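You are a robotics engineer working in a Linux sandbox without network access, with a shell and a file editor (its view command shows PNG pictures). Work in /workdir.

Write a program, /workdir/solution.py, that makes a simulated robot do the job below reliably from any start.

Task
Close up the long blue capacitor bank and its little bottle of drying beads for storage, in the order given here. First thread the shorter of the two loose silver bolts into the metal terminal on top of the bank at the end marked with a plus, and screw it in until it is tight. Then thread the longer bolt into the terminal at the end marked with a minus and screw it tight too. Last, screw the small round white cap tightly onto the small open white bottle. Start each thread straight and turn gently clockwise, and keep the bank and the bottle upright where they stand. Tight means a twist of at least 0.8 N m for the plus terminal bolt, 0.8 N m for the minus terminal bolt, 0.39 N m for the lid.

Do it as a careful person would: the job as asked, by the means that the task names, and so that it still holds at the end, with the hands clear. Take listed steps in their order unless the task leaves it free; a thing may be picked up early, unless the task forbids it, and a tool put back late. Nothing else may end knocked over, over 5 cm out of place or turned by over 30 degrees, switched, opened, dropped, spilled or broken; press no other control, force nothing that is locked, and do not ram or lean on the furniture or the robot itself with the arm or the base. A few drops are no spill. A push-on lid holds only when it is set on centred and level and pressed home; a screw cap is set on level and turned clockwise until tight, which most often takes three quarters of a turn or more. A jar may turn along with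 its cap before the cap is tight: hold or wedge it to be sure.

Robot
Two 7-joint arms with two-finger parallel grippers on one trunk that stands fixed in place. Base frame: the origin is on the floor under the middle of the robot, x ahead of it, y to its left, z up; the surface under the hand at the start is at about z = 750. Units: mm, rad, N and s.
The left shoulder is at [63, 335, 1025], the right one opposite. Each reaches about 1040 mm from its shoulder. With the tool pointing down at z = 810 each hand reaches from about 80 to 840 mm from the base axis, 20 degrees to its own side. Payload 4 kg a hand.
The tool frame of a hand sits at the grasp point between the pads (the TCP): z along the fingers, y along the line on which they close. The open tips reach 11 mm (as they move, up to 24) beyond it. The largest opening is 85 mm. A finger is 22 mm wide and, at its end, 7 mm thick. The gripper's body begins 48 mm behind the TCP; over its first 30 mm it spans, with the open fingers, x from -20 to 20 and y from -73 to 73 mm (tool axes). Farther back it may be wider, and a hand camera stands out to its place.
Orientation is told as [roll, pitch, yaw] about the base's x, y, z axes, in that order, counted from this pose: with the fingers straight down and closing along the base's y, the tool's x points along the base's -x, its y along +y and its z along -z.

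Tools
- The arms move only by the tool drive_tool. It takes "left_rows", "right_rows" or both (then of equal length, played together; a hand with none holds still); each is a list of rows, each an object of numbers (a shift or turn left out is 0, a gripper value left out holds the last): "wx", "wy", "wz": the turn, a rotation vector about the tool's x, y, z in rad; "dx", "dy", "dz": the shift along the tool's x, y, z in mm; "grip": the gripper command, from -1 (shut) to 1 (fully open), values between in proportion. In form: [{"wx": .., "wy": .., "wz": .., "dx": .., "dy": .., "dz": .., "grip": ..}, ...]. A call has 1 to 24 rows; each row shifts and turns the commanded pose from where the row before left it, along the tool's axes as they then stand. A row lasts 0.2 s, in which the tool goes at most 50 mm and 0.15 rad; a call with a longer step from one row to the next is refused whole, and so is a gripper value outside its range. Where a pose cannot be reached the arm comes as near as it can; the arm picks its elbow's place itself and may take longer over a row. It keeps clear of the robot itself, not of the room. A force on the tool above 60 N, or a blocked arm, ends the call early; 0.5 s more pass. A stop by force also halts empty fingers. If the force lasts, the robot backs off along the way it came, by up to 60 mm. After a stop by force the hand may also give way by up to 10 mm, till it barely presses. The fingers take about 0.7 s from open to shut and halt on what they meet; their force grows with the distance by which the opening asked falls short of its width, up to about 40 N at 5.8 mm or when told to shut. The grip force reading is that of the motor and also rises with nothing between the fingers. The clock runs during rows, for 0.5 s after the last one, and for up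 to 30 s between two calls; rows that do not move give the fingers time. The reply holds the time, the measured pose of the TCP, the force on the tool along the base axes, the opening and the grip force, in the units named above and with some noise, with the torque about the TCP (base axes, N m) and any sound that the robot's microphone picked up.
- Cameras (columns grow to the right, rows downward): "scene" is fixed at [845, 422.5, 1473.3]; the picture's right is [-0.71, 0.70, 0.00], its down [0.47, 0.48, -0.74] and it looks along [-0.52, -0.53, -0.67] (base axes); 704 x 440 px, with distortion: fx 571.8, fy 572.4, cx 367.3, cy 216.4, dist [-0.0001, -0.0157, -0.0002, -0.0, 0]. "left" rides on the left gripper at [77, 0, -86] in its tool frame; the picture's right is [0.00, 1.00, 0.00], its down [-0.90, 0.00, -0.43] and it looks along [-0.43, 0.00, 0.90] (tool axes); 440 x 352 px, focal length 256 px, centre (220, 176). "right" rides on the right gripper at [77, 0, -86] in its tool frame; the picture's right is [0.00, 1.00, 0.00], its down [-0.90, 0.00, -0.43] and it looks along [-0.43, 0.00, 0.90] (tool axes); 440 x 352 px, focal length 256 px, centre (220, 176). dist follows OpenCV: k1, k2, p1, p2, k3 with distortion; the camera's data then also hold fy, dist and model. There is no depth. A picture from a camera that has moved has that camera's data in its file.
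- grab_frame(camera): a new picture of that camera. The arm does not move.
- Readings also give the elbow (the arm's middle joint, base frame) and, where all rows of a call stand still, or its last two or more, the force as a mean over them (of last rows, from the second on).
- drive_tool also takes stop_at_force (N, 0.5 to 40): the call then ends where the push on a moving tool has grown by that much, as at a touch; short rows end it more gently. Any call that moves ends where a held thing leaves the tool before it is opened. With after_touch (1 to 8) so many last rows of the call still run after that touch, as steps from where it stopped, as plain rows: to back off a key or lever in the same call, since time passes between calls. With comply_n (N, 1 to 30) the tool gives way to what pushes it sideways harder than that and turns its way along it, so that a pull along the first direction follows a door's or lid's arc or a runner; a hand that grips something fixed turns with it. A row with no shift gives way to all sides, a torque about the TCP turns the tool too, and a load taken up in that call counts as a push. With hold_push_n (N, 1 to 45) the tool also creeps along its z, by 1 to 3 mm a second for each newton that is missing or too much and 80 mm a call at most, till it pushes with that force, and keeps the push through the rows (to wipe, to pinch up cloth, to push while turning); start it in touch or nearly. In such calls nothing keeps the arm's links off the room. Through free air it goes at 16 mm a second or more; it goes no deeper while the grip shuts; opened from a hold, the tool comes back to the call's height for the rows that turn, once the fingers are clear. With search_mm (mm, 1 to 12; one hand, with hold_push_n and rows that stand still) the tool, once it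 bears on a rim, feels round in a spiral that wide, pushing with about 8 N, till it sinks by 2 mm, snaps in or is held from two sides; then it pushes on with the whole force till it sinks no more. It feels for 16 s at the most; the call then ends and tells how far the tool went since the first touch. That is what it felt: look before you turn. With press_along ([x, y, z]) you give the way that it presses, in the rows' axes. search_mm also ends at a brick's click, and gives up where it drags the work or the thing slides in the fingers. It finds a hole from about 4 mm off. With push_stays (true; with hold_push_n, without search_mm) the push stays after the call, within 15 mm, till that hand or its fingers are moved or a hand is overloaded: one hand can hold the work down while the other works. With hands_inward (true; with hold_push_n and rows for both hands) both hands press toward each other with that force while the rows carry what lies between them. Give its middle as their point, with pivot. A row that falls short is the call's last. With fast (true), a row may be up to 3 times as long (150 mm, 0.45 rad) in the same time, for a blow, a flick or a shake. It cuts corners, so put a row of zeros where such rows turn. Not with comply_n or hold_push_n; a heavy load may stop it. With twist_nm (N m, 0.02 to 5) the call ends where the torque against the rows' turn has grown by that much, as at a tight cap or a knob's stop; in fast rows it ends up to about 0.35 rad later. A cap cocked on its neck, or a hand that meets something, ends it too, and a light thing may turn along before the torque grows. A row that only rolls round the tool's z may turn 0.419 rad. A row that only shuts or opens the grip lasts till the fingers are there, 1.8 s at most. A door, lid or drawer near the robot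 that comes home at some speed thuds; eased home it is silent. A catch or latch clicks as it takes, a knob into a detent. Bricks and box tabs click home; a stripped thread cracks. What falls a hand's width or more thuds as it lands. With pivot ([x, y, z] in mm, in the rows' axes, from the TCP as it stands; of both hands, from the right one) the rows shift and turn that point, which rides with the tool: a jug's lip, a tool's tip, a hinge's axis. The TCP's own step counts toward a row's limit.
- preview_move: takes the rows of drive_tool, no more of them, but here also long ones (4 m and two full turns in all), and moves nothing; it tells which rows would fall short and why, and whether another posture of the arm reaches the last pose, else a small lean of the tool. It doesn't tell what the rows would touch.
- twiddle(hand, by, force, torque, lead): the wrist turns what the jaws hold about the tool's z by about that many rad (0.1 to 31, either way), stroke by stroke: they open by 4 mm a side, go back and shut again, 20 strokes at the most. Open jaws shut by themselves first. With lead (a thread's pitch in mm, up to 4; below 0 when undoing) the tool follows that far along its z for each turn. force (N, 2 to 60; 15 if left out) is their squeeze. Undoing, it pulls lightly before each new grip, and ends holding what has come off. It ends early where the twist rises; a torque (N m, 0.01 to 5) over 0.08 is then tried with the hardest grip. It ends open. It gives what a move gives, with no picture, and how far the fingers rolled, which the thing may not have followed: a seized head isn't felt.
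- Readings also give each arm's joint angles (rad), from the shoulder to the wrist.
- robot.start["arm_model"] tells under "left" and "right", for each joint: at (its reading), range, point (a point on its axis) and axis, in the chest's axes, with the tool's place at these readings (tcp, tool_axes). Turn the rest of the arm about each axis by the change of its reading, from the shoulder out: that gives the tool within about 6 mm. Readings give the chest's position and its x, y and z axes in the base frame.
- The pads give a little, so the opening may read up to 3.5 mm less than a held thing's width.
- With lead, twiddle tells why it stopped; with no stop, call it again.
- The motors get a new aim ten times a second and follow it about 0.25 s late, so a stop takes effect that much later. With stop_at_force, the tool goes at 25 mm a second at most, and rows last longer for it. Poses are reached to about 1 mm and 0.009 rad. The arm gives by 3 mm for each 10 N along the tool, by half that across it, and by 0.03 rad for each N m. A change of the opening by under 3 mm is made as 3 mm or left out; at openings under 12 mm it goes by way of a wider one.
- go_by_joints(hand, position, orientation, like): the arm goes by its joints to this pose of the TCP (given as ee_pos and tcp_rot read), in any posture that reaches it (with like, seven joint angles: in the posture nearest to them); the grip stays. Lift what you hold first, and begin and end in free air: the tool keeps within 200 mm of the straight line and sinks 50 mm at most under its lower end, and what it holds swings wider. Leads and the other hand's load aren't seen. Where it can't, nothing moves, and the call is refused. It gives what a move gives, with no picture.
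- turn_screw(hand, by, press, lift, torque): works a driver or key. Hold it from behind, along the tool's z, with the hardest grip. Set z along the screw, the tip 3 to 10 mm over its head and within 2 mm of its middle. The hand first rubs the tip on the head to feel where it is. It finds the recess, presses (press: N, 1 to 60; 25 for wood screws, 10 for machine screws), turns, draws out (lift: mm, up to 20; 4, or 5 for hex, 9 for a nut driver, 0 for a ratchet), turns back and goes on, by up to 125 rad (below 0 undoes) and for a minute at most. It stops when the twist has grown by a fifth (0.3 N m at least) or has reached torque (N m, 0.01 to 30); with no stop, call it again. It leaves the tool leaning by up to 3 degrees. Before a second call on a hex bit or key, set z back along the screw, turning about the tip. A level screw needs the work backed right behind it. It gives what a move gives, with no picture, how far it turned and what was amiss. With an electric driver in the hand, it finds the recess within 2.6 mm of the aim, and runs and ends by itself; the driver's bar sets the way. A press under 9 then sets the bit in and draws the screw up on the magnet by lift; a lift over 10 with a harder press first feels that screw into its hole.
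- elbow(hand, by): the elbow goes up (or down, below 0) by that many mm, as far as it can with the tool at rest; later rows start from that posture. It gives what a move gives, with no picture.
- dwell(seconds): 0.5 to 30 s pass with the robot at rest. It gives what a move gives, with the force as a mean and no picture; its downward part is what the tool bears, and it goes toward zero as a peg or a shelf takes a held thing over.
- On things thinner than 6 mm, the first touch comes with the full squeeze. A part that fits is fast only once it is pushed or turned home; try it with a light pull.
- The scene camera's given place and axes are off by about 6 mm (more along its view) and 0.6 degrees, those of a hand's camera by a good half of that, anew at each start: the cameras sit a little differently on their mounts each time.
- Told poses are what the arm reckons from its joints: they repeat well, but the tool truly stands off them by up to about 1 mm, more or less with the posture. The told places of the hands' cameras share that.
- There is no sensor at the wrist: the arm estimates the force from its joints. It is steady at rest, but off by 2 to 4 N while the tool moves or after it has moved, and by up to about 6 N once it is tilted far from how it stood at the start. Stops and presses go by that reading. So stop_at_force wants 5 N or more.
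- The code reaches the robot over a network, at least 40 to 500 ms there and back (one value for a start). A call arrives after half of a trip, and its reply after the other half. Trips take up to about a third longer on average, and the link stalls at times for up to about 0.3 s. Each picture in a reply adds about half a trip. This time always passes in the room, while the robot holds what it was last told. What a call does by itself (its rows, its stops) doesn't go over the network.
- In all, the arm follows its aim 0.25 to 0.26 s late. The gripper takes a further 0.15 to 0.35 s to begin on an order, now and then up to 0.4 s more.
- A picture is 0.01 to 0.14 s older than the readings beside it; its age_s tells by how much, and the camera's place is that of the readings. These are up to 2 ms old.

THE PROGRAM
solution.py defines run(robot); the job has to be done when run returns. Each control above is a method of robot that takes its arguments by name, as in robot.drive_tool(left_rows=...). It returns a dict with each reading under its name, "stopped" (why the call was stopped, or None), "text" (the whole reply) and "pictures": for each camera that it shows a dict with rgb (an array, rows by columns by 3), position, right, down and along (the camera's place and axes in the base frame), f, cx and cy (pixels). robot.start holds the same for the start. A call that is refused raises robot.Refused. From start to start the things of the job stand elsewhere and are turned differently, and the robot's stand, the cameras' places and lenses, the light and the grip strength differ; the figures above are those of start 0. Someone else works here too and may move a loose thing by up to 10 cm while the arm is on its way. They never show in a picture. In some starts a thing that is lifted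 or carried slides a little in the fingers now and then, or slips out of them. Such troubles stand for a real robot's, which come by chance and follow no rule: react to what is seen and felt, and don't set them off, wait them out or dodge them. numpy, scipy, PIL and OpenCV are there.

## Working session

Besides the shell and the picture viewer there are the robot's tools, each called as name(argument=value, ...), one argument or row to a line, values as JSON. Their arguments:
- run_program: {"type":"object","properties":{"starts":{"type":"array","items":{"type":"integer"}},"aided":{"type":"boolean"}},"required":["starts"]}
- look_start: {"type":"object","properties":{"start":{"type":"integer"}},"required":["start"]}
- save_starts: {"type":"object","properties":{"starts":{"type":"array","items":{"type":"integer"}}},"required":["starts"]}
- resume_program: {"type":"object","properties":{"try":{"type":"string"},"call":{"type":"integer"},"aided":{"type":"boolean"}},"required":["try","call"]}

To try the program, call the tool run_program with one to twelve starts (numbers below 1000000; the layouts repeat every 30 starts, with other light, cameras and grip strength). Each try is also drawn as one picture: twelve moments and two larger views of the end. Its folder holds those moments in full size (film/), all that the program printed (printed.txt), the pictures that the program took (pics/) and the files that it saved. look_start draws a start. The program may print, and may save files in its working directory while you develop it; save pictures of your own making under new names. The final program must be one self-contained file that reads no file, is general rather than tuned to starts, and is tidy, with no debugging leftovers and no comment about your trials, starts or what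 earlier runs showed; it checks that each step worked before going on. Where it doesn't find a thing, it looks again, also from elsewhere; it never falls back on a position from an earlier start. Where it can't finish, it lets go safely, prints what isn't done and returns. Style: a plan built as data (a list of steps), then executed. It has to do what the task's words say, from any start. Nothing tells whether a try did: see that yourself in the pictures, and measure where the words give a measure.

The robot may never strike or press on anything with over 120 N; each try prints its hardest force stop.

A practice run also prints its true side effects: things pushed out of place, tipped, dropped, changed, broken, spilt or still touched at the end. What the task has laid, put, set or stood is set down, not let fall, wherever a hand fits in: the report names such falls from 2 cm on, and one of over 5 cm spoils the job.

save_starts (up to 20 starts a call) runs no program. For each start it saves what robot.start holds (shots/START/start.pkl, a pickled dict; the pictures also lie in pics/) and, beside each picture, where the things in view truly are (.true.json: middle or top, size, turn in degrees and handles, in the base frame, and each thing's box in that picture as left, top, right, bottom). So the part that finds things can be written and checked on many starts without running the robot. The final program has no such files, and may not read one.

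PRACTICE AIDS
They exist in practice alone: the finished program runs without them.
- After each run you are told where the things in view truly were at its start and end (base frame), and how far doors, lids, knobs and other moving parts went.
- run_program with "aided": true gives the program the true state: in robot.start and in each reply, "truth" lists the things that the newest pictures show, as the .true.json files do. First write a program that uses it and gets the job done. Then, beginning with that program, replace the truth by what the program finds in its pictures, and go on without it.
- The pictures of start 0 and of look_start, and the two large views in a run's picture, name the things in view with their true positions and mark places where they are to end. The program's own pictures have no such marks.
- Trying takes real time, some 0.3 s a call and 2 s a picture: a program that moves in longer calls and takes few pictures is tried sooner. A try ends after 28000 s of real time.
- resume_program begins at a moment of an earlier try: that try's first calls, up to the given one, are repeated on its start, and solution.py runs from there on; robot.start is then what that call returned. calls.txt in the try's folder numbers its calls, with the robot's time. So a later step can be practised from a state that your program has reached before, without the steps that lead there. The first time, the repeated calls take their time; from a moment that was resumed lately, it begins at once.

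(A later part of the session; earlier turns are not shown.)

```bash
cd /workdir/dev; cat p_job.py | head -260
```

```text
class Table:
    """What is known of the things on the table, and how the arms get about among them and look at them."""

    def __init__(self, robot):
        self.link = Link(robot)
        self.arms = Arm(self.link, "left"), Arm(self.link, "right")
        self.places, self.mounted, self.clutter, self.pictures, self.surveys = {}, {}, [], [], 0

    def other(self, arm):
        return self.arms[arm is self.arms[0]]

    def posts(self, without=()):
        """What stands on the table, as upright posts and walls: start, end, radius, top."""
        sizes = {name: (WASHER_RADIUS, TABLE + length) for name, length in BOLT_LENGTH.items()}
        sizes.update(cap=(CAP_RADIUS, TABLE + CAP_HEIGHT), bottle=(21.0, MOUTH_Z + 10))
        posts = [(self.places["plus"], self.places["minus"], BANK_RADIUS, TERMINAL_Z)] if "plus" in self.places else []
        for name, (radius, top) in sizes.items():
            if name in BOLT_LENGTH and name in self.mounted and name not in without:
                posts.append((self.places[self.mounted[name]],) * 2 + (radius, top + TERMINAL_Z - TABLE))
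            elif name in self.places and name not in without:
                posts.append((self.places[name],) * 2 + (radius, top))
        return posts + ([] if "clutter" in without else [(point, point, 8.0, TABLE + 110) for point in self.clutter])

    def floor(self, start, end):
        """The lowest TCP height at which an empty upright hand passes from start to end."""
        path = np.linspace(start[:2], end[:2], 20)
        tops = [top for a, b, radius, top in self.posts() if beside(path, a, b).min() < radius + 110]
        return max(tops + [TABLE + 70 if "plus" in self.places else TERMINAL_Z]) + FINGERTIP + 12

    def travel(self, arm, position, axes, **options):
        """Up, across and down."""
        height = self.floor(arm.position, position) + arm.hanging
        if arm.position[2] < height - 3:
            arm.move(at_height(arm.position, height))
        if position[2] < height - 3:
            arm.move(at_height(position, height), axes)
        arm.move(position, axes, **options)

    def berth(self, arm):
        place = np.array([480.0, 1.75 * arm.shoulder[1], SWING_HEIGHT])
        return place, pointing(arm.facing(place))

    def park(self, arm):
        if apart(arm.position, self.berth(arm)[0]) > 20:
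            with contextlib.suppress(OutOfReach):
                self.travel(arm, *self.berth(arm))
            arm.swing_upright(*self.berth(arm))

    def views(self):
        return [View(picture, arm.camera_error) for arm, picture in self.pictures]

    def look(self, arm):
        """A new view, kept for the search for things."""
        view = arm.view()
        self.pictures.append((arm, view.picture))
        return view

    def look_closely(self, point, arm=None):
        """Two views of point from just above it, from either side."""
        arm = arm or min(self.arms, key=lambda arm: apart(arm.shoulder, point))
        self.park(self.other(arm))
        views = []
        for side in (-1, 1):
            axes = pointing(arm.facing(point) + side * QUARTER)
            place = at_height(point - 15 * axes[:, 0], self.floor(point, point) + arm.hanging + 25)
            reach = apart(place, arm.shoulder)
            place += min(0, FARTHEST_LOOK - reach) * heading(arm.facing(place))
            self.travel(arm, place, axes)
            views.append(self.look(arm))
        return views

    def sight(self, view, what, guess, search, *half_axes):
        """Centre and turn of a round or oval thing that should be near guess."""
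        centre, angle, quality = fit_outline(view, guess, search, *half_axes)
        say("  sight", what, centre, "off", centre - guess, np.degrees(angle), quality)  #D
        if quality < 0.3:
            raise Setback(f"the {what} is not where it was")
        return centre, angle

    def survey(self):
        """Take pictures from high above; each further survey takes them from other places."""
        if not self.surveys:
            self.pictures = [(arm, self.link.robot.start["pictures"][arm.name]) for arm in self.arms]
            for arm in self.arms:
                arm.swing_upright(*self.berth(arm))
        else:
            self.pictures = []
        shift = min(self.surveys, 1) * heading(2.4 * self.surveys)
        for arm, outlooks in zip(self.arms, OUTLOOKS):
            self.park(self.other(arm))
            for x, y, degrees in outlooks:
                with contextlib.suppress(OutOfReach):
                    self.travel(arm, [x, y, SWING_HEIGHT + 10] + 40 * shift, pointing(np.radians(degrees) + 0.5 * shift[1]))
                self.look(arm)
        self.surveys += 1

    def in_place(self, name):
        """Whether a thing is in a hand or already put on, so that it need not be sought on the table."""
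        return name in self.mounted or any(arm.load and arm.load.name == name for arm in self.arms)

    def find_cap(self):
        if not self.in_place("cap"):
            found = candidates(self.views(), "cap")
            say("  cap", [(round(float(s), 2), p.round().tolist()) for s, p in found[:3]])  #D
            if not found or found[0][0] < 0.35:
                raise Setback("the cap is not to be seen")
            self.places["cap"] = found[0][1]

    def calibrate(self, hand):
        """Find how a hand's camera sits on its mount by looking at the cap from six sides."""
        arm = self.arms[hand == "right"]
        self.park(self.other(arm))
        cap, views, centres = self.places["cap"], [], []
        for side, back, aside, rise in [(1, 60, 0, 120), (1, 10, -60, 0), (1, 10, 60, 0), (-1, 10, -60, 0), (-1, 10, 60, 0), (-1, 60, 0, 120)]:
            axes = pointing(arm.facing(cap) + side * QUARTER)
            self.travel(arm, at_height(cap - axes @ [back, aside, 0], self.floor(cap, cap) + rise), axes)
            views.append(self.look(arm))
            centres.append(self.sight(views[-1], "cap", cap, 25, CAP_RADIUS)[0])
        error, cap, misfit = mount_error(views, centres)
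        say("CAL", hand, error * [1, 1, 1, 1000, 1000, 1000], cap, misfit)  #D
        if misfit > 1.0:
            raise Setback("the sightings of the cap disagree")
        arm.camera_error, self.places["cap"] = error, cap

    def find_bank(self):
        """Find both terminals; once their signs are known, each keeps the name of the nearer old place."""
        views = self.views()
        kinds = ["washer" if end in self.mounted.values() else "terminal" for end in ("plus", "minus")]
        found = {kind: candidates(views, kind) for kind in set(kinds)}
        say("  bank", {k: [(round(float(s), 2), p.round().tolist()) for s, p in f[:4]] for k, f in found.items()})  #D
        pairs = [(one * two, a, b) for one, a in found[kinds[0]] for two, b in found[kinds[1]]
                 if min(one, two) > 0.15 and abs(apart(a, b) - TERMINAL_SPAN) < 8
                 and ("plus" not in self.places or apart(a, self.places["plus"]) < apart(b, self.places["plus"]))]
        if not pairs:
            raise Setback("the bank's terminals are not to be seen")
        _, plus, minus = max(pairs, key=by_score)
        self.places.update(plus=at_height(plus, TERMINAL_Z), minus=at_height(minus, TERMINAL_Z))

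    def read_signs(self):
        ends = [self.places["plus"], self.places["minus"]]
        bars = [cross_bar(self.look_closely(end), end, other) for end, other in (ends, ends[::-1])]
        say("  signs", np.array(bars))  #D
        if max(bars) < 0.35 or min(bars) > 0.5 * max(bars):
            raise Setback("the signs on the bank cannot be told apart")
        self.places["plus"], self.places["minus"] = ends if bars[0] > bars[1] else ends[::-1]

    def find_bottle(self):
        if not self.in_place("cap") or "cap" not in self.mounted:
            for score, place in candidates(self.views(), "bottle")[:3]:
                close = support(self.look_closely(place), "bottle", place)
                say("  bottle", score, place, close)  #D
                if close > 0.3:
                    self.places["bottle"] = place
                    return
            raise Setback("the bottle is not to be seen")

    def find_bolts(self):
        views = self.views()
        taken = [self.places[name] for name in ("cap", "bottle") if name in self.places]
        places = [place for place in spots(views, "bolt") if all(apart(place, other) > 28 for other in taken)]
        found = [max([(*bolt_match(views, at_height(place, TABLE), UP, length), name) for name, length in BOLT_LENGTH.items()],
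                     key=by_score) for place in places]
        say("  bolts", [(round(float(s), 2), p.round().tolist(), n) for s, p, n in sorted(found, key=lambda f: -f[0])[:4]])  #D
        for bolt in BOLT_LENGTH:
            if not self.in_place(bolt):
                score, tip, _ = max([match for match in found if match[2] == bolt] + [(0.0, None, bolt)], key=by_score)
                if score < 0.18:
                    raise Setback(f"the {bolt} is not to be seen")
                self.places[bolt] = tip + WASHER_UP * UP

    def find_clutter(self):
        points = other_things(self.views(), self.places.get("cap", self.places["bottle"]))
        for start, end, radius, _ in self.posts(["clutter"]):
            points = points[beside(points[:, :2], start, end) > radius + 42]
        self.clutter = list(points)
        say("  clutter", len(points), {k: v.round(1).tolist() for k, v in self.places.items()})  #D


class Job(Table):
    """The work of the hands."""

    def __init__(self, robot):
        super().__init__(robot)
        self.stance, self.stroke, self.bottle_lie = None, None, 0.0

    def carrier(self):
        """The arm that holds a loose thing."""
        arm = next(arm for arm in self.arms if arm.load)
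        if not arm.still_holds():
            raise Setback(f"the {arm.load.name} slipped from the fingers")
        return arm

    def pick(self, arm, name, radius, grip_up, dip, width):
        """Take a thing from above, with the fingertips grip_up over the table."""
        place, tips_z = self.places[name], TABLE + grip_up
        angles = arm.facing(place) + np.radians(np.arange(-120, 121, 10))
        room = clearance(hand_balls(*tips_at(at_height(place, tips_z), angles, dip), width + 17), self.posts([name]), table=False)
        angle = angles[np.argmax(np.minimum(room, 25) - 3 * abs(angles - arm.facing(place)))]
        say("  pick", name, arm.name, np.degrees(angle), "room", room.max())  #D
        self.park(self.other(arm))
        arm.grip(width + 17)
        self.travel(arm, *tips_at(at_height(place, tips_z + 45), angle, dip), within=1.5)
        place = self.sight(arm.view(), name, place, 14, radius)[0]
        arm.move(*tips_at(at_height(place, tips_z + 18), angle, dip), within=0.5)
        self.places[name] = place = self.sight(arm.view(), name, place, 4, radius)[0]
        arm.move(*tips_at(at_height(place, tips_z), angle, dip), step=5, within=0.5, stop_at_force=10)
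        if abs(arm.grip(0) - width) > 2.5:
            raise Setback(f"the fingers missed the {name}")
        st(arm, "  gripped")  #D
        arm.load = Load(name, width, (self.places.pop(name) - arm.position) @ arm.axes, -UP @ arm.axes, grip_up)
        arm.move(arm.position + 25 * UP, step=10)
        self.carrier()

    def sight_load(self, arm, view, radius):
        """Where the held thing is in the tool's axes."""
        centre = self.sight(view, arm.load.name, arm.position + arm.axes @ arm.load.centre, 6, radius)[0]
        return (centre - arm.position) @ arm.axes

    def pick_bolt(self, bolt, terminal):
        """Take a bolt by its head with the arm that turns it best, upright or leaning where it has to stretch."""
        head = at_height(self.places[bolt], TABLE + BOLT_LENGTH[bolt])
        over = self.places[terminal] + (BOLT_LENGTH[bolt] + 10) * UP
        for dip, half in [(QUARTER, QUARTER), (QUARTER - 0.15, np.pi / 3), (QUARTER - 0.3, np.pi / 3)]:
            stretch = {arm: max(arm.stretch(*tips_at(over, arm.facing(over) + half, dip)),
                                arm.stretch(*tips_at(head, arm.facing(head) + np.pi / 3, dip))) for arm in self.arms}
            arm = min(stretch, key=stretch.get)
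            if stretch[arm] < LONGEST_STRETCH:
                self.stroke = arm, dip, half
                say("  stroke", arm.name, np.degrees(dip), stretch[arm])  #D
                return self.pick(arm, bolt, WASHER_RADIUS, BOLT_LENGTH[bolt] - 4.2 + 5 * np.cos(dip), dip, HEAD_WIDTH)
        raise Setback(f"the {terminal} terminal is out of reach")

    def start_bolt(self, bolt, terminal):
        """Set the bolt on its hole and turn it under a light push until it withstands a pull."""
        arm, (_, dip, half) = self.carrier(), self.stroke
        hole, down, seen = self.places[terminal], arm.load.down, []
        self.park(self.other(arm))
        for side in (-1, 1):
            angle = arm.facing(hole) + side * half
            self.travel(arm, *tips_at(hole + (arm.hanging + 14) * UP - 45 * heading(angle), angle, dip), within=1.5)
            view = arm.view()
            seen.append([self.sight_load(arm, view, WASHER_RADIUS), self.sight(view, "terminal", hole, 14, TERMINAL_RADIUS)[0]])
        washer, hole = np.mean(seen, 0)
        self.places[terminal], axes = hole, pointing(arm.facing(hole) + half, dip)
        for offset in [0 * UP, 0 * UP, *1.8 * heading(np.arange(6) * np.pi / 3)]:
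            arm.move(hole + offset + 5 * UP - axes @ (washer + WASHER_UP * down), axes, step=15, within=0.5)
            if not arm.lower(12) or not arm.still_holds():
                raise Setback("the bolt did not meet the terminal")
            st(arm, "  touch")  #D
            arm.drive(arm.rows_about(hole + offset, 2 * half), hold_push_n=6, press_along=down.tolist())
            height = arm.position[2]
            st(arm, "  turned")  #D
            arm.drive([row(-down)] * 9 + [{}])
            st(arm, "  pulled")  #D
            if arm.position[2] < height + 2.5:
                arm.drive([row(5 * down), {}])
                self.mounted[bolt], arm.load = terminal, None
                self.head_z = arm.position[2] + FINGERTIP * arm.axes[2, 2]
                return
```

```bash
cd /workdir/dev; cat p_job.py | tail -n +261; cat common.py; ls; ls ../runs | tail -20
```

```text
        raise Setback("the thread did not catch")

    def run_down(self, bolt, terminal):
        """Turn a started bolt by its head, stroke by stroke, until it is seated."""
        (arm, dip, half), hole, stalls = self.stroke, self.places[terminal], 0
        arm.grip(26)
        if apart(arm.position, hole) > 20:
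            self.travel(arm, *tips_at(at_height(hole, self.head_z + 25), arm.facing(hole) + half, dip), within=1.0)
            hole = at_height(self.sight(arm.view(), "washer", at_height(hole, self.head_z - BOLT_LENGTH[bolt] + 13.5), 10, WASHER_RADIUS)[0], TERMINAL_Z)
            arm.move(*tips_at(at_height(hole, self.head_z + 12), arm.facing(hole) + half, dip), within=0.7)
        total = 0  #D
        for _ in range(int(1.6 * THREAD_DEPTH / PITCH * np.pi / half)):
            arm.move(*tips_at(at_height(hole, self.head_z), arm.facing(hole) + half, dip), within=0.7)
            if abs(arm.grip(0) - HEAD_WIDTH - 0.5) > 2.5:
                raise Setback("the fingers missed the bolt's head")
            before = arm.angle
            stopped = arm.drive(arm.rows_about(hole, 2 * half, PITCH * half / np.pi), twist_nm=0.22)
            gone = wrap(before - arm.angle - half) + half
            stalls = stalls + 1 if stopped and (gone < 1.0 or not stalls) else int(stopped)
            self.head_z -= PITCH * gone / (2 * np.pi)
            total += gone / 2 / np.pi  #D
            st(arm, f"  stroke {gone:.2f} total {total:.2f} tw {arm.twist(hole):.2f}")  #D
            arm.grip(26)
            if stalls == 2:
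                break
        arm.move(arm.position + 25 * UP)
        tr(self, arm.name, "terminal bolt", "bank")  #D
        if stalls < 2:
            raise Setback("the bolt does not come to its seat")
        self.places[terminal] = at_height(self.sight(arm.view(), "washer", at_height(hole, SEAT_Z), 6, WASHER_RADIUS)[0], TERMINAL_Z)

    def options(self, point, without, ways, liking=np.ones_like):
        """Stances for work with both hands at point, best first."""
        posts = self.posts(without) + TRUNK
        found = [stance for hold, turnings in ways for stance in stances(self.arms, posts, point, hold, turnings, liking)]
        return sorted(found, key=lambda stance: -stance.merit)

    def take_stance(self, options, point):
        """Swing a hand into the first of the stances that the robot accepts, a little short of point."""
        for stance in options[:8]:
            holder, hold = stance.holder, stance.hold
            self.park(stance.turner)
            self.park(holder)
            holder.grip(hold.opening)
            say("  stance", stance.merit, holder.name, np.degrees(stance.angle), np.degrees(np.array(stance.turning[:3])), stance.joints)  #D
            if holder.swing_to(*side_pose(point, stance.angle, hold, BACK_OFF, SWING_HEIGHT - hold.low), stance.joints):
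                self.stance = stance, point
                holder.move(*side_pose(point, stance.angle, hold, BACK_OFF, 70))
                holder.move(*side_pose(point, stance.angle, hold, BACK_OFF, 12), stop_at_force=15)
                return stance
        raise Setback("the arms find no way to work there together")

    def gateway(self):
        """Where the upper hand passes, beside the holding one, on its way in and out."""
        stance, point = self.stance
        across = heading(stance.angle + QUARTER)
        return at_height(point + 130 * across * np.sign(across @ (stance.turner.shoulder - point)), TABLE + 200)

    def leave_stance(self):
        stance, point = self.stance
        holder, turner, gateway = stance.holder, stance.turner, self.gateway()
        if apart(turner.position, point) < 100:
            turner.move(at_height(turner.position, gateway[2]))
            self.travel(turner, gateway, turner.axes) if point[2] < BANK_TOP else turner.move(gateway)
        self.park(turner)
        holder.grip(stance.hold.opening)
        holder.move(side_pose(point, holder.angle, stance.hold, BACK_OFF, 12)[0])
        holder.move(at_height(holder.position, SWING_HEIGHT))
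        self.stance = None
        holder.swing_upright(*self.berth(holder))

    def tighten_bolt(self, bolt, terminal):
        """One hand's grip is too weak for the twist, so both take the washer, from the side and from above, and turn it."""
        washer = at_height(self.places[terminal], SEAT_Z)
        point = at_height(washer, BANK_TOP + 1)
        stance = self.take_stance(self.options(point, [bolt], WASHER_WAYS), point)
        holder, turner, hold, turning = stance.holder, stance.turner, stance.hold, stance.turning
        holder.move(*side_pose(washer, stance.angle, hold, 30, 12), within=1.0)
        centre = self.sight(holder.view(), "washer", washer, 5, WASHER_RADIUS)[0]
        holder.move(*side_pose(centre, stance.angle, hold, 0, 5), step=12, within=0.6, stop_at_force=10)
        holder.settle(12)
        st(holder, "  side touch")  #D
        turner.grip(38)
        above = tips_at(at_height(washer, BANK_TOP + BOLT_LENGTH[bolt] + 5), stance.angle + turning.first, turning.dip)
        self.travel(turner, self.gateway(), above[1])
        turner.move(at_height(above[0], max(above[0][2], self.gateway()[2])), above[1], within=1.0)
        turner.move(*tips_at(at_height(washer, BANK_TOP + 12), stance.angle + turning.first, turning.dip), within=0.5, stop_at_force=10)
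        turner.settle(24)
        st(turner, "  top touch")  #D
        twist = self.twist_washer({holder: centre, turner: washer}, hold)
        self.leave_stance()
        if twist < BOLT_TWIST:
            raise Setback(f"the {bolt} took only {twist:.2f} N m")

    def twist_washer(self, centres, hold):
        """Turn with both hands in small steps; gives the twist reached."""
        turner = list(centres)[1]  #D
        for n in range(2):
            idle = [arm.twist(centre) for arm, centre in centres.items()]  #D
            for arm in centres:
                if abs(arm.grip(0) - 2 * WASHER_RADIUS) > 2.5:
                    raise Setback("the fingers missed the washer")
            twists, before = [], {arm: arm.angle for arm in centres}
            y0 = yaws(self, turner)  #D
            say("   TW0", n, np.array(idle), np.array([arm.twist(centre) for arm, centre in centres.items()]), [float(arm.read("grasp_force")) for arm in centres], y0)  #D
            for _ in range(int(hold.swing / 0.04)):
                if self.link.drive({arm: arm.rows_about(centre, 0.04, step=0.021) + [{}] * 3 for arm, centre in centres.items()}):
                    break
                twists.append(sum(arm.twist(centre) for arm, centre in centres.items()))
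                each = np.array([arm.twist(centre) for arm, centre in centres.items()])  #D
                y = yaws(self, turner)  #D
                say("   TW", twists[-1], each, [arm.opening for arm in centres], np.degrees([wrap(before[arm] - arm.angle) for arm in centres]), "yaw", y - y0)  #D
                if abs(y - y0)[2] > 2: break  #D
            self.link.drive({arm: [grip_row(hold.opening), {}, {}] for arm in centres})
            say("   TW1", np.array([arm.twist(centre) for arm, centre in centres.items()]), yaws(self, turner) - y0)  #D
            self.link.drive({arm: arm.rows_about(centre, wrap(arm.angle - before[arm])) + [{}] for arm, centre in centres.items()})
        return 1.0

    def cap_options(self):
        """Stances at the bottle, with a liking for grips in which its oval body wedges against the cap's turn."""
        def liking(angle):
            return 0.4 + 0.6 * ramp(abs(wrap(2 * (self.bottle_lie - angle + 0.7)) / 2), 1.05, 0.8)

        mouth = self.places["bottle"]
        views = self.look_closely(mouth)
        seen = [self.sight(view, "bottle", mouth, 12, *MOUTH_AXES) for view in views]
        self.places["bottle"] = mouth = np.mean([centre for centre, _ in seen], 0)
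        self.bottle_lie = np.angle(sum(np.exp(2j * lie) for _, lie in seen)) / 2
        point, ways = at_height(mouth, MOUTH_Z - 5), [(BOTTLE_HOLD, CAP_TURNINGS)]
        return self.options(point, ["bottle", "cap"], ways, liking) or self.options(point, ["bottle", "cap", "clutter"], ways, liking)

    def pick_cap(self):
        self.cap_stances = self.cap_options()
        if not self.cap_stances:
            raise Setback("the arms find no way to work at the bottle")
        self.pick(self.cap_stances[0].turner, "cap", CAP_RADIUS, 2.5, QUARTER, 2 * CAP_RADIUS)

    def set_cap(self):
        """Hold the bottle with one hand and set the cap level on its neck with the other."""
        turner, mouth = self.carrier(), self.places["bottle"]
        options, self.cap_stances = self.cap_stances or self.cap_options(), []
        stance = self.take_stance([stance for stance in options if stance.turner is turner], mouth)
        holder, hold, axes = stance.holder, stance.hold, pointing(stance.angle + stance.turning.first)
        holder.move(*side_pose(mouth, stance.angle, hold, 45, 12), within=1.0, stop_at_force=15)
        self.sight(holder.view(), "bottle", mouth, 8, *MOUTH_AXES)
        holder.move(*side_pose(mouth, stance.angle, hold), step=12, within=0.6, stop_at_force=10)
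        if not 24 < holder.grip(0) < 43:
            raise Setback("the fingers missed the bottle")
        st(holder, "  side grip")  #D
        self.travel(turner, self.gateway(), axes)
        turner.move(at_height(mouth, TABLE + 185), axes, within=1.0)
        view = turner.view()
        mouth, lie = self.sight(view, "bottle", mouth, 8, *MOUTH_AXES)
        say("  bottle turned", np.degrees(wrap(2 * (lie - self.bottle_lie)) / 2))  #D
        tr(self, turner.name, "lid", "bottle")  #D
        self.places["bottle"], cap = mouth, self.sight_load(turner, view, CAP_RADIUS)
        turner.move(mouth + (CAP_HEIGHT + 5) * UP - axes @ cap, axes, step=25, within=0.5, stop_at_force=10)
        if not turner.lower(20) or not turner.still_holds():
            raise Setback("the cap did not meet the bottle")
        st(turner, "  touch")  #D
        say("  cap top", (turner.position + turner.axes @ cap)[2])  #D
        self.mounted["cap"], turner.load = "bottle", None

    def screw_cap(self):
        (stance, _), mouth = self.stance, self.places["bottle"]
        holder, turner, turning, turned = stance.holder, stance.turner, stance.turning, 0.0

        def regrip():
            turner.grip(42)
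            turner.move(at_height(mouth, turner.position[2]), pointing(stance.angle + turning.first), within=0.7)
            if abs(turner.grip(0) - 2 * CAP_RADIUS) > 2.5:
                raise Setback("the fingers missed the cap")

        stopped = False
        while not stopped and turned < 4 * np.pi:
            before = turner.angle
            stopped = turner.drive(turner.rows_about(mouth, turning.stroke, step=0.1) + [{}], hold_push_n=6, twist_nm=0.3)
            turned += wrap(before - turner.angle)
            st(turner, f"  cap {np.degrees(turned):.0f} tw {turner.twist(mouth):.2f} {holder.twist(mouth):.2f}")  #D
            regrip()
        twists = []
        y0 = yaws(self, turner)  #D
        say("   CT0", turner.twist(mouth), holder.twist(mouth), y0)  #D
        while len(twists) < 14 and np.mean([0, 0, 0, *twists][-3:]) < 0.55:
            turner.drive(turner.rows_about(mouth, 0.04, step=0.05) + [{}] * 2)
            twists.append((2 * turner.twist(mouth) - holder.twist(mouth)) / 3)
            say("   CT", twists[-1], turner.twist(mouth), holder.twist(mouth), holder.opening, yaws(self, turner) - y0)  #D
        turner.grip(42)
        self.leave_stance()
        if max(np.convolve(twists, np.ones(3) / 3)) < CAP_TWIST + 0.05:
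            raise Setback("the cap does not get tight")

    def back_off(self):
        """Bring both hands up and clear after a setback; gives the names of things that were lost."""
        lost = [arm.load.name for arm in self.arms if arm.load and not arm.still_holds()]
        for arm in self.arms:
            if not arm.still_holds():
                arm.load = None
                arm.grip(max(min(arm.opening + 12, 85), 26))
        if self.stance:
            self.leave_stance()
        for arm in sorted(self.arms, key=lambda arm: arm.position[2]):
            self.park(arm)
        return lost


Step = collections.namedtuple("Step", "words action things", defaults=[()])

PLAN = [
    Step("look over the table", Job.survey),
    Step("find the cap", Job.find_cap),
    Step("calibrate the left camera", Job.calibrate, ("left",)),
    Step("calibrate the right camera", Job.calibrate, ("right",)),
    Step("find the bank", Job.find_bank),
    Step("read the signs on the bank", Job.read_signs),
    Step("find the bottle", Job.find_bottle),
    Step("find the bolts", Job.find_bolts),
    Step("note what else is on the table", Job.find_clutter),
    Step("pick up the short bolt", Job.pick_bolt, ("short bolt", "plus")),
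    Step("thread the short bolt into the plus terminal", Job.start_bolt, ("short bolt", "plus")),
    Step("screw the short bolt in", Job.run_down, ("short bolt", "plus")),
    Step("tighten the short bolt", Job.tighten_bolt, ("short bolt", "plus")),
    Step("pick up the long bolt", Job.pick_bolt, ("long bolt", "minus")),
    Step("thread the long bolt into the minus terminal", Job.start_bolt, ("long bolt", "minus")),
    Step("screw the long bolt in", Job.run_down, ("long bolt", "minus")),
    Step("tighten the long bolt", Job.tighten_bolt, ("long bolt", "minus")),
    Step("pick up the cap", Job.pick_cap),
    Step("set the cap on the bottle", Job.set_cap),
    Step("screw the cap tight", Job.screw_cap),
]
LOOKING = (Job.survey, Job.find_cap, Job.find_bank, Job.find_bottle, Job.find_bolts, Job.find_clutter)


def run(robot):
    job, done, setbacks = Job(robot), set(), collections.Counter()
    hook(job, robot)  #D
    while len(done) < len(PLAN) and max(setbacks.values(), default=0) < TRIES:
        step = next(step for step in PLAN if step not in done)
        say("STEP", job.link.readings["t"], step.words)  #D
        try:
            step.action(job, *step.things)
            done.add(step)
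        except (Setback, robot.Refused) as trouble:
            print(f"Could not {step.words}: {trouble}.")
            say("SETBACK", trouble)  #D
            setbacks[step] += 1
            lost = job.back_off()
            done -= {step for step in PLAN if step.action in LOOKING or any(step.words == f"pick up the {name}" for name in lost)}
    for step in PLAN:
        if step not in done:
            print(f"Not done: {step.words}.")
import pickle, json, glob, numpy as np, cv2
def load(s): return pickle.load(open(f'/workdir/shots/{s}/start.pkl','rb'))
def truth(s):
    T={}
    for c in ['scene','right','left']:
        for t in json.load(open(f'/workdir/shots/{s}/pics/000_{c}.true.json'))['things']:
            T.setdefault(t['name'],t)
    return T
base0.py
common.py
d_truth.py
e1.py
e10.py
e11.py
e12.py
e13.py
e14.py
e2.py
e20.py
e21.py
e22.py
e23.py
e24.py
e25.py
e3.py
e30.py
e31.py
e32.py
e33.py
e4.py
e40.py
e5.py
e6.py
e7.py
e8.py
e9.py
kin0.py
lib.py
m1.py
m2.py
mk.sh
mont.py
old_job.py
p_arm.py
p_find.py
p_fit.py
p_head.py
p_job.py
p_plan.py
p_see.py
sc0.png
sc12.png
sc18.png
sc24.png
sc6.png
t.png
t1.py
t10.py
t11.py
t2.py
t3.py
t4.py
t5.py
t6.py
t7.py
t8.py
t9.py
vis0.py
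034_start66
034_start67
034_start68
034_start69
034_start70
034_start71
035_start100
035_start101
035_start90
035_start91
035_start92
035_start93
035_start94
035_start95
035_start96
035_start97
035_start98
035_start99
036_start90
036_start91
```

```bash
cd /workdir/runs; cut -c1-230 035_start92/log.txt | head -150
```

```text
cut: 035_start92/log.txt: No such file or directory
```

View /workdir/runs/035_start92/film.png

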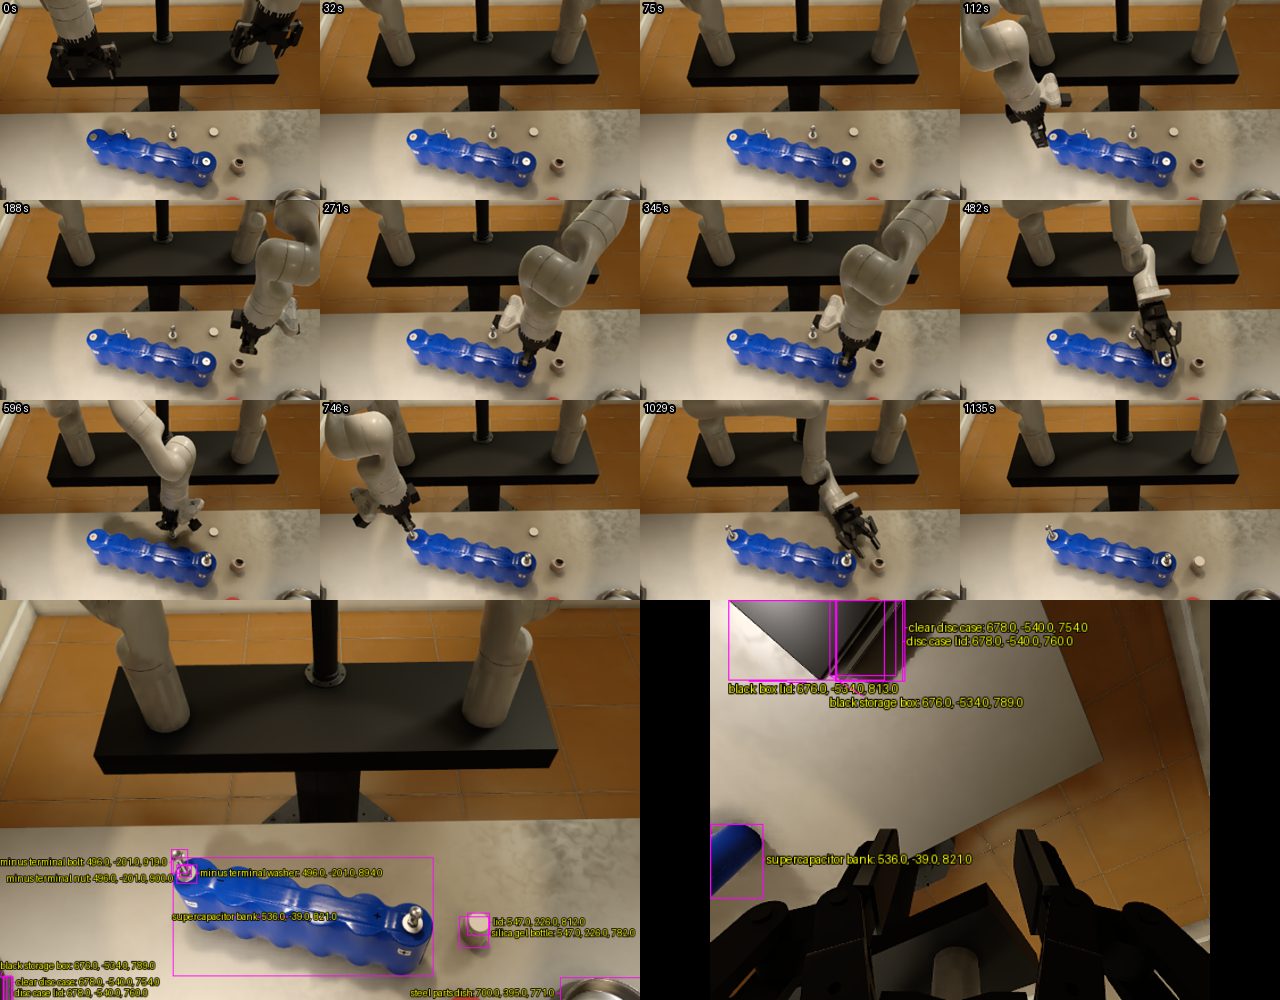

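```bash
cd /workdir/runs; ls 035_start92; cut -c1-210 035_start92/printed.txt | grep -v "sight cap" | head -150
```

```text
calls.txt
film
film.png
pics
printed.txt
solution.py
trace.txt
STEP 0.0 look over the table
STEP 43.2 find the cap
  cap [(0.77, [425.0, 170.0, 762.0]), (0.19, [769.0, 245.0, 762.0]), (0.17, [574.0, -482.0, 762.0])]
STEP 43.2 calibrate the left camera
CAL left [0.44, -0.74, -1.66, 3.35, 4.09, -0.84] [420.07, 170.34, 762.0] 0.19
STEP 70.3 calibrate the right camera
CAL right [0.79, 4.63, -0.58, -5.03, -2.29, 2.77] [420.09, 169.84, 762.0] 0.12
STEP 96.3 find the bank
  bank {'terminal': [(0.77, [496.0, -202.0, 893.0]), (0.69, [575.0, 116.0, 893.0]), (0.23, [575.0, 19.0, 893.0]), (0.2, [560.0, -51.0, 893.0])]}
STEP 96.3 read the signs on the bank
  signs [0.0, 0.73]
STEP 127.9 find the bottle
  bottle 0.62648284 [547.02, 228.04, 814.0] 0.71611345
STEP 160.0 find the bolts
  bolts [(0.43, [430.0, 30.0, 750.0], 'long bolt'), (0.4, [430.0, -130.0, 750.0], 'short bolt'), (0.17, [578.0, 138.0, 750.0], 'short bolt'), (0.16, [434.0, 36.0, 750.0], 'short bolt')]
STEP 160.0 note what else is on the table
  clutter 200 {'cap': [420.1, 169.8, 762.0], 'plus': [575.5, 115.7, 893.0], 'minus': [496.0, -202.2, 893.0], 'bottle': [547.0, 228.0, 814.0], 'short bolt': [430.4, -130.4, 759.3], 'long bolt': [430.3, 30.3, 759
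STEP 160.0 pick up the short bolt
  stroke left 90.0 619.98
  pick short bolt left -171.43 room 10.62
  sight short bolt [431.18, -129.66, 759.3] off [0.77, 0.72, 0.0] 0.0 0.65
  sight short bolt [430.21, -129.58, 759.3] off [-0.97, 0.08, 0.0] 0.0 0.7
  gripped [430.3, -129.9, 821.2] yaw [0.29, 0.0, 8.48] F [-1.3, -1.2, 0.9] T [0.14, -0.14, 0.28] 14.7  []
STEP 207.0 thread the short bolt into the plus terminal
  sight short bolt [592.9, 156.66, 917.1] off [0.07, 0.05, 0.0] 0.0 0.87
  sight terminal [575.19, 115.4, 893.0] off [-0.3, -0.29, 0.0] 0.0 0.94
  sight short bolt [558.55, 73.7, 917.0] off [0.23, -0.02, 0.0] 0.0 0.84
  sight terminal [575.7, 115.01, 893.0] off [0.22, -0.69, 0.0] 0.0 0.8
  touch [575.4, 115.3, 964.2] yaw [0.17, 0.0, -112.99] F [-1.5, -0.5, -0.1] T [0.03, 0.06, 0.22] 14.7 stopped in row 6 (le []
  turned [575.5, 115.1, 963.3] yaw [0.29, -0.17, 66.81] F [-3.6, 0.8, 6.3] T [0.08, -0.11, 0.04] 14.7  []
  pulled [575.5, 115.2, 963.3] yaw [0.4, -0.23, 66.81] F [-1.2, -1.2, -13.1] T [0.02, -0.23, 0.0] 14.7  []
STEP 235.1 screw the short bolt in
  stroke 3.15 total 0.50 tw 0.00 [575.5, 115.4, 962.9] yaw [0.17, -0.17, 66.69] F [-1.0, 0.3, 0.4] T [-0.23, -0.12, 0.0] 14.7  []
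  stroke 3.15 total 1.00 tw 0.05 [575.8, 115.8, 962.6] yaw [0.69, -0.4, 66.69] F [-0.7, 2.3, 0.8] T [0.09, -0.14, 0.05] 12.8  []
  stroke 3.14 total 1.50 tw 0.09 [575.7, 115.4, 961.8] yaw [0.0, 0.17, 66.98] F [-0.8, -0.1, 0.8] T [0.21, -0.16, 0.09] 12.8  []
  stroke 3.14 total 2.00 tw 0.21 [575.6, 115.3, 961.3] yaw [0.29, -0.11, 66.81] F [-0.3, 0.2, 1.1] T [0.06, -0.11, 0.21] 12.8 stopped in row 23 (l []
  stroke 3.14 total 2.50 tw 0.04 [575.7, 115.2, 960.8] yaw [0.23, -0.52, 66.98] F [-1.4, -0.2, 0.7] T [0.04, -0.25, 0.04] 12.8  []
  stroke 3.15 total 3.00 tw 0.09 [575.5, 115.3, 959.7] yaw [-0.17, -0.17, 66.69] F [-1.4, 1.0, 0.4] T [-0.14, -0.09, 0.09] 12.8  []
  stroke 3.15 total 3.50 tw 0.09 [575.2, 115.0, 958.6] yaw [0.17, -0.97, 66.75] F [1.9, 2.7, 0.7] T [0.11, 0.07, 0.09] 12.8  []
  stroke 3.15 total 4.00 tw 0.20 [575.4, 115.6, 958.1] yaw [-0.11, -0.29, 66.81] F [1.7, -0.9, 0.0] T [0.02, -0.2, 0.2] 12.8  []
  stroke 3.14 total 4.50 tw -0.02 [575.0, 115.5, 957.9] yaw [-0.29, 0.0, 66.98] F [0.6, -0.8, 1.9] T [0.04, 0.11, -0.02] 12.8  []
  stroke 3.14 total 5.00 tw 0.10 [575.6, 115.4, 957.2] yaw [0.4, -0.29, 67.09] F [0.1, -0.2, 0.0] T [0.04, 0.04, 0.1] 12.8  []
  stroke 3.14 total 5.50 tw 0.20 [575.1, 115.1, 956.8] yaw [0.0, 0.4, 67.09] F [-0.3, 2.9, 1.0] T [0.07, 0.08, 0.2] 13.1  []
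  stroke 0.05 total 5.51 tw 0.03 [575.4, 114.9, 956.5] yaw [-0.4, 0.23, -115.97] F [-0.2, -0.6, 0.8] T [0.15, 0.13, 0.03] 12.8 stopped in row 2 (le []
  stroke 0.10 total 5.53 tw 0.25 [575.5, 116.1, 956.0] yaw [0.0, -0.11, -119.4] F [0.0, -0.3, 1.6] T [0.04, -0.08, 0.25] 13.1 stopped in row 3 (le []
      truth supercapacitor bank [536.0, -39.0, 821.0] -104.0 0 None
      truth plus terminal bolt [575.0, 115.0, 911.0] -8.0 0 None
      truth minus terminal bolt [430.0, 30.0, 784.0] 90.0 0 None
  sight washer [575.44, 115.08, 894.3] off [-0.0, -0.13, 0.0] 0.0 0.83
STEP 446.3 tighten the short bolt
  stance 1.0 right 12.0 [-90.0, 26.36, 90.0] [0.95, 0.56, -0.37, 2.01, -1.15, -1.29, 0.63]
  sight washer [574.6, 114.65, 894.3] off [-0.84, -0.42, 0.0] 0.0 0.74
  side touch [559.9, 112.1, 904.5] yaw [-1.2, 80.1, -169.48] F [-2.0, 2.6, 0.0] T [-0.32, -0.06, -0.55] 40.0  []
  top touch [576.1, 115.4, 911.5] yaw [0.0, 0.11, 101.99] F [0.1, 0.5, 0.7] T [-0.05, 0.04, 0.08] 38.1  []
   TW0 0 [-0.53, 0.08] [-0.5, 0.14] [38.4, 38.4] [-8.0, 90.0, -104.0, 90.0, -113.0]
   TW -0.05 [-0.38, 0.33] [27.2, 27.5] [1.77, 1.66] yaw [-2.0, 0.0, 0.0, 0.0, 0.0]
   TW 0.07 [-0.3, 0.37] [27.2, 28.0] [4.3, 4.18] yaw [-4.0, 0.0, 0.0, 0.0, 0.0]
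   TW 0.16 [-0.23, 0.39] [26.9, 28.0] [6.59, 6.19] yaw [-5.0, 0.0, 0.0, 0.0, 0.0]
   TW 0.09 [-0.21, 0.3] [26.9, 28.0] [8.87, 8.65] yaw [-5.0, 0.0, 0.0, 0.0, 0.0]
   TW 0.25 [-0.19, 0.44] [27.2, 27.5] [11.05, 11.06] yaw [-5.0, 0.0, 0.0, 0.0, 0.0]
   TW -0.07 [-0.35, 0.28] [27.5, 27.5] [13.23, 13.29] yaw [-5.0, 0.0, 0.0, 0.0, 0.0]
   TW 0.14 [-0.13, 0.27] [27.5, 27.5] [15.47, 15.47] yaw [-6.0, 0.0, 0.0, 0.0, 0.0]
   TW 0.22 [-0.13, 0.35] [27.5, 27.5] [17.93, 17.65] yaw [-7.0, 0.0, 0.0, 0.0, 0.0]
   TW 0.42 [-0.1, 0.52] [27.5, 27.5] [19.76, 19.77] yaw [-8.0, 0.0, 0.0, 0.0, 0.0]
   TW 0.44 [-0.05, 0.49] [27.5, 27.5] [22.41, 22.23] yaw [-9.0, 0.0, 0.0, 0.0, 0.0]
   TW 0.62 [-0.04, 0.66] [27.5, 27.5] [24.41, 24.35] yaw [-10.0, 0.0, 0.0, 0.0, 0.0]
   TW1 [-0.33, 0.16] [-10.0, 0.0, 0.0, 0.0, 0.0]
   TW0 1 [-0.36, 0.1] [-0.44, 0.1] [37.7, 37.7] [-18.0, 90.0, -104.0, 90.0, -113.0]
   TW 0.48 [-0.01, 0.49] [27.5, 27.5] [1.72, 1.72] yaw [0.0, 0.0, 0.0, 0.0, 0.0]
   TW 0.48 [0.01, 0.47] [27.5, 27.5] [3.83, 3.72] yaw [0.0, 0.0, 0.0, 0.0, 0.0]
   TW 0.69 [0.06, 0.63] [27.5, 27.5] [6.11, 6.13] yaw [0.0, 0.0, 0.0, 0.0, 0.0]
   TW 0.51 [0.08, 0.43] [27.5, 27.5] [8.34, 8.59] yaw [0.0, 0.0, 0.0, 0.0, 0.0]
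   TW -0.02 [-0.24, 0.22] [26.9, 28.0] [10.75, 10.77] yaw [0.0, 0.0, 0.0, 0.0, 0.0]
   TW 0.11 [-0.17, 0.28] [26.9, 28.0] [13.1, 13.29] yaw [0.0, 0.0, 0.0, 0.0, 0.0]
   TW -0.0 [-0.19, 0.19] [27.2, 27.5] [15.41, 15.7] yaw [0.0, 0.0, 0.0, 0.0, 0.0]
   TW 0.08 [-0.13, 0.21] [27.5, 27.5] [17.65, 17.99] yaw [0.0, 0.0, 0.0, 0.0, 0.0]
   TW 0.3 [-0.09, 0.39] [27.5, 27.5] [19.82, 20.11] yaw [0.0, 0.0, 0.0, 0.0, 0.0]
   TW 0.36 [-0.06, 0.42] [27.5, 27.5] [22.04, 22.52] yaw [0.0, 0.0, 0.0, 0.0, 0.0]
   TW 0.41 [-0.05, 0.46] [27.5, 27.5] [24.23, 24.41] yaw [0.0, 0.0, 0.0, 0.0, 0.0]
   TW1 [-0.36, -0.08] [0.0, 0.0, 0.0, 0.0, 0.0]
STEP 580.0 pick up the long bolt
  stroke right 90.0 536.08
  pick long bolt right 44.58 room 48.41
  sight long bolt [429.75, 29.54, 759.3] off [-0.56, -0.71, 0.0] 0.0 0.81
  sight long bolt [429.71, 29.32, 759.3] off [-0.04, -0.22, 0.0] 0.0 0.88
  gripped [428.8, 30.1, 837.1] yaw [0.11, -0.11, -135.39] F [0.8, 0.4, 0.7] T [-0.11, 0.1, -0.14] 13.1  []
STEP 597.6 thread the long bolt into the minus terminal
  sight long bolt [483.8, -158.65, 915.89] off [0.99, 0.74, 0.0] 0.0 0.81
  sight terminal [495.74, -201.15, 893.0] off [-0.29, 1.01, 0.0] 0.0 0.84
  sight long bolt [509.58, -245.04, 915.8] off [-0.63, -0.49, 0.0] 0.0 0.85
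  sight terminal [496.06, -201.16, 893.0] off [0.02, 0.99, 0.0] 0.0 1.0
  touch [496.0, -201.6, 980.0] yaw [-0.06, -0.11, -72.99] F [-1.6, 0.0, 1.2] T [-0.11, -0.17, 0.07] 13.1 stopped in row 6 (ri []
  turned [495.4, -200.2, 979.3] yaw [-0.11, 0.0, 106.91] F [-1.0, 0.8, 4.5] T [-0.27, 0.15, 0.02] 13.1  []
  pulled [495.8, -200.3, 979.5] yaw [0.11, -0.11, 106.97] F [-0.2, 1.7, -17.2] T [-0.16, 0.04, -0.02] 12.8  []
STEP 623.7 screw the long bolt in
  stroke 3.15 total 0.50 tw 0.06 [496.2, -201.1, 978.7] yaw [0.46, -0.69, 107.2] F [-0.2, 0.5, 0.4] T [-0.2, -0.05, 0.06] 12.8  []
  stroke 3.15 total 1.00 tw 0.05 [496.0, -200.7, 978.5] yaw [0.11, 0.29, 106.8] F [0.9, 4.3, 1.1] T [-0.32, 0.07, 0.05] 12.8  []
  stroke 3.14 total 1.50 tw -0.11 [495.9, -200.9, 977.3] yaw [-0.17, 0.29, 107.09] F [0.1, 1.2, 0.1] T [-0.25, 0.09, -0.11] 12.8  []
  stroke 3.15 total 2.00 tw -0.05 [496.2, -200.9, 977.4] yaw [0.57, 0.17, 106.97] F [1.1, 4.0, 1.2] T [-0.19, 0.05, -0.05] 12.8  []
  stroke 3.15 total 2.50 tw -0.01 [495.8, -201.1, 977.2] yaw [-0.11, -0.17, 106.68] F [0.5, -0.1, 1.6] T [-0.15, 0.18, -0.01] 12.8  []
  stroke 3.15 total 3.00 tw -0.09 [495.6, -201.1, 975.9] yaw [0.11, 0.4, 107.2] F [-0.4, 1.1, 1.3] T [-0.14, 0.1, -0.09] 12.8  []
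  stroke 2.85 total 3.46 tw -0.06 [495.7, -200.8, 975.5] yaw [0.29, -0.29, 123.7] F [0.0, 0.9, 0.0] T [-0.4, 0.16, -0.06] 12.8 stopped in row 22 (r []
  stroke 3.14 total 3.96 tw 0.03 [495.4, -200.3, 974.5] yaw [-0.23, -0.4, 107.31] F [-0.3, 2.7, 1.5] T [-0.11, 0.08, 0.03] 13.1  []
  stroke 3.14 total 4.46 tw 0.10 [495.9, -201.1, 973.9] yaw [-0.63, 0.0, 107.03] F [0.4, 1.0, 0.3] T [-0.19, 0.03, 0.1] 13.1  []
  stroke 3.15 total 4.96 tw -0.18 [496.0, -201.4, 973.5] yaw [-0.11, 0.0, 106.68] F [0.2, 4.0, 1.5] T [-0.18, 0.04, -0.18] 12.8  []
  stroke 2.80 total 5.40 tw -0.02 [495.9, -201.1, 973.4] yaw [0.29, -0.06, 126.74] F [0.0, 1.5, 0.5] T [-0.23, 0.12, -0.02] 13.1 stopped in row 22 (r []
  stroke 0.72 total 5.52 tw 0.13 [496.1, -200.8, 973.3] yaw [-0.17, -0.11, -114.59] F [-0.2, 0.8, -0.1] T [-0.23, 0.08, 0.13] 13.1 stopped in row 7 (ri []
      truth supercapacitor bank [536.0, -39.0, 821.0] -104.0 0 None
      truth minus terminal bolt [496.0, -201.0, 919.0] 164.0 0 None
      truth plus terminal bolt [576.0, 115.0, 911.0] -18.0 0 None
  sight washer [495.6, -201.54, 894.3] off [-0.3, -0.38, 0.0] 0.0 0.92
STEP 825.4 tighten the long bolt
  stance 0.72 right 96.0 [-90.0, 26.36, 90.0] [-0.7, 0.82, -0.35, 1.45, 2.25, -1.75, -0.87]
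  sight washer [496.5, -201.88, 894.3] off [0.9, -0.34, 0.0] 0.0 0.8
  side touch [498.1, -216.6, 903.6] yaw [0.11, 80.33, -83.71] F [-1.6, 2.1, 1.7] T [-0.69, 0.02, -0.31] 40.0  []
  top touch [495.5, -201.5, 911.4] yaw [-0.29, 0.11, -174.01] F [-0.7, -2.1, 0.5] T [0.36, -0.2, 0.1] 37.1  []
   TW0 0 [-0.28, 0.1] [-0.31, -0.06] [38.0, 37.4] [-18.0, 164.0, -104.0, 90.0, -113.0]
   TW 0.05 [-0.25, 0.3] [27.5, 27.5] [2.01, 2.01] yaw [0.0, -2.0, 0.0, 0.0, 0.0]
   TW -0.18 [-0.38, 0.2] [27.5, 27.5] [4.3, 4.18] yaw [0.0, -4.0, 0.0, 0.0, 0.0]
   TW 0.04 [-0.42, 0.46] [27.5, 27.5] [6.41, 5.97] yaw [0.0, -6.0, 0.0, 0.0, 0.0]
   TW 0.03 [-0.35, 0.38] [26.9, 28.0] [8.75, 8.49] yaw [0.0, -6.0, 0.0, 0.0, 0.0]
   TW 0.11 [-0.2, 0.31] [26.9, 28.0] [11.04, 10.9] yaw [0.0, -6.0, 0.0, 0.0, 0.0]
   TW -0.03 [-0.17, 0.14] [26.9, 27.5] [13.28, 13.36] yaw [0.0, -6.0, 0.0, 0.0, 0.0]
   TW -0.23 [-0.41, 0.17] [27.5, 27.5] [15.63, 15.37] yaw [0.0, -6.0, 0.0, 0.0, 0.0]
   TW -0.06 [-0.38, 0.32] [27.5, 27.5] [17.58, 18.0] yaw [0.0, -6.0, 0.0, 0.0, 0.0]
   TW 0.18 [-0.29, 0.47] [27.5, 27.5] [19.87, 20.01] yaw [0.0, -7.0, 0.0, 0.0, 0.0]
   TW 0.35 [-0.15, 0.5] [27.5, 27.5] [22.17, 22.07] yaw [0.0, -8.0, 0.0, 0.0, 0.0]
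   TW 0.5 [0.01, 0.49] [27.5, 27.5] [24.69, 24.59] yaw [0.0, -9.0, 0.0, 0.0, 0.0]
   TW1 [-0.46, 0.08] [0.0, -9.0, 0.0, 0.0, 0.0]
   TW0 1 [-0.36, -0.02] [-0.49, 0.04] [38.1, 38.2] [-18.0, 155.0, -104.0, 90.0, -113.0]
   TW 0.06 [-0.22, 0.28] [27.5, 27.5] [1.83, 1.72] yaw [0.0, 0.0, 0.0, 0.0, 0.0]
   TW 0.24 [-0.12, 0.36] [27.5, 27.5] [3.84, 3.9] yaw [0.0, 0.0, 0.0, 0.0, 0.0]
   TW 0.41 [-0.05, 0.45] [27.5, 27.5] [6.08, 5.97] yaw [0.0, 0.0, 0.0, 0.0, 0.0]
   TW 0.41 [-0.2, 0.61] [27.5, 27.5] [8.37, 8.26] yaw [0.0, -1.0, 0.0, 0.0, 0.0]
   TW 0.27 [-0.17, 0.44] [27.5, 27.5] [10.89, 10.9] yaw [0.0, -1.0, 0.0, 0.0, 0.0]
   TW 0.03 [-0.18, 0.21] [26.9, 28.0] [13.01, 13.19] yaw [0.0, -1.0, 0.0, 0.0, 0.0]
   TW -0.01 [-0.28, 0.27] [26.9, 27.5] [15.36, 15.71] yaw [0.0, -1.0, 0.0, 0.0, 0.0]
   TW -0.17 [-0.37, 0.2] [27.2, 27.5] [17.66, 17.83] yaw [0.0, -1.0, 0.0, 0.0, 0.0]
   TW 0.07 [-0.34, 0.41] [27.5, 27.5] [19.89, 20.18] yaw [0.0, -1.0, 0.0, 0.0, 0.0]
   TW -0.14 [-0.49, 0.35] [27.5, 27.5] [22.3, 22.3] yaw [0.0, -1.0, 0.0, 0.0, 0.0]
   TW 0.2 [-0.2, 0.4] [27.5, 27.5] [24.31, 24.42] yaw [0.0, -1.0, 0.0, 0.0, 0.0]
   TW1 [-0.5, -0.05] [0.0, -1.0, 0.0, 0.0, 0.0]
STEP 976.5 pick up the cap
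  sight bottle [547.09, 227.93, 814.0] off [0.07, -0.12, 0.0] 68.65 0.97
  sight bottle [546.82, 227.1, 814.0] off [-0.2, -0.95, 0.0] 66.3 0.95
  pick cap left -24.62 room 77.23
  gripped [419.6, 169.6, 775.9] yaw [0.23, 0.17, 155.1] F [1.1, 0.5, 2.0] T [-0.03, 0.32, 0.23] 30.4  []
STEP 1006.7 set the cap on the bottle
  stance 0.18 right 30.0 [45.0, 90.0, 90.0] [1.12, 0.54, -0.07, 1.99, -0.83, -0.96, 0.47]
  sight bottle [545.76, 225.45, 814.0] off [-1.2, -2.06, 0.0] 69.89 0.89
```

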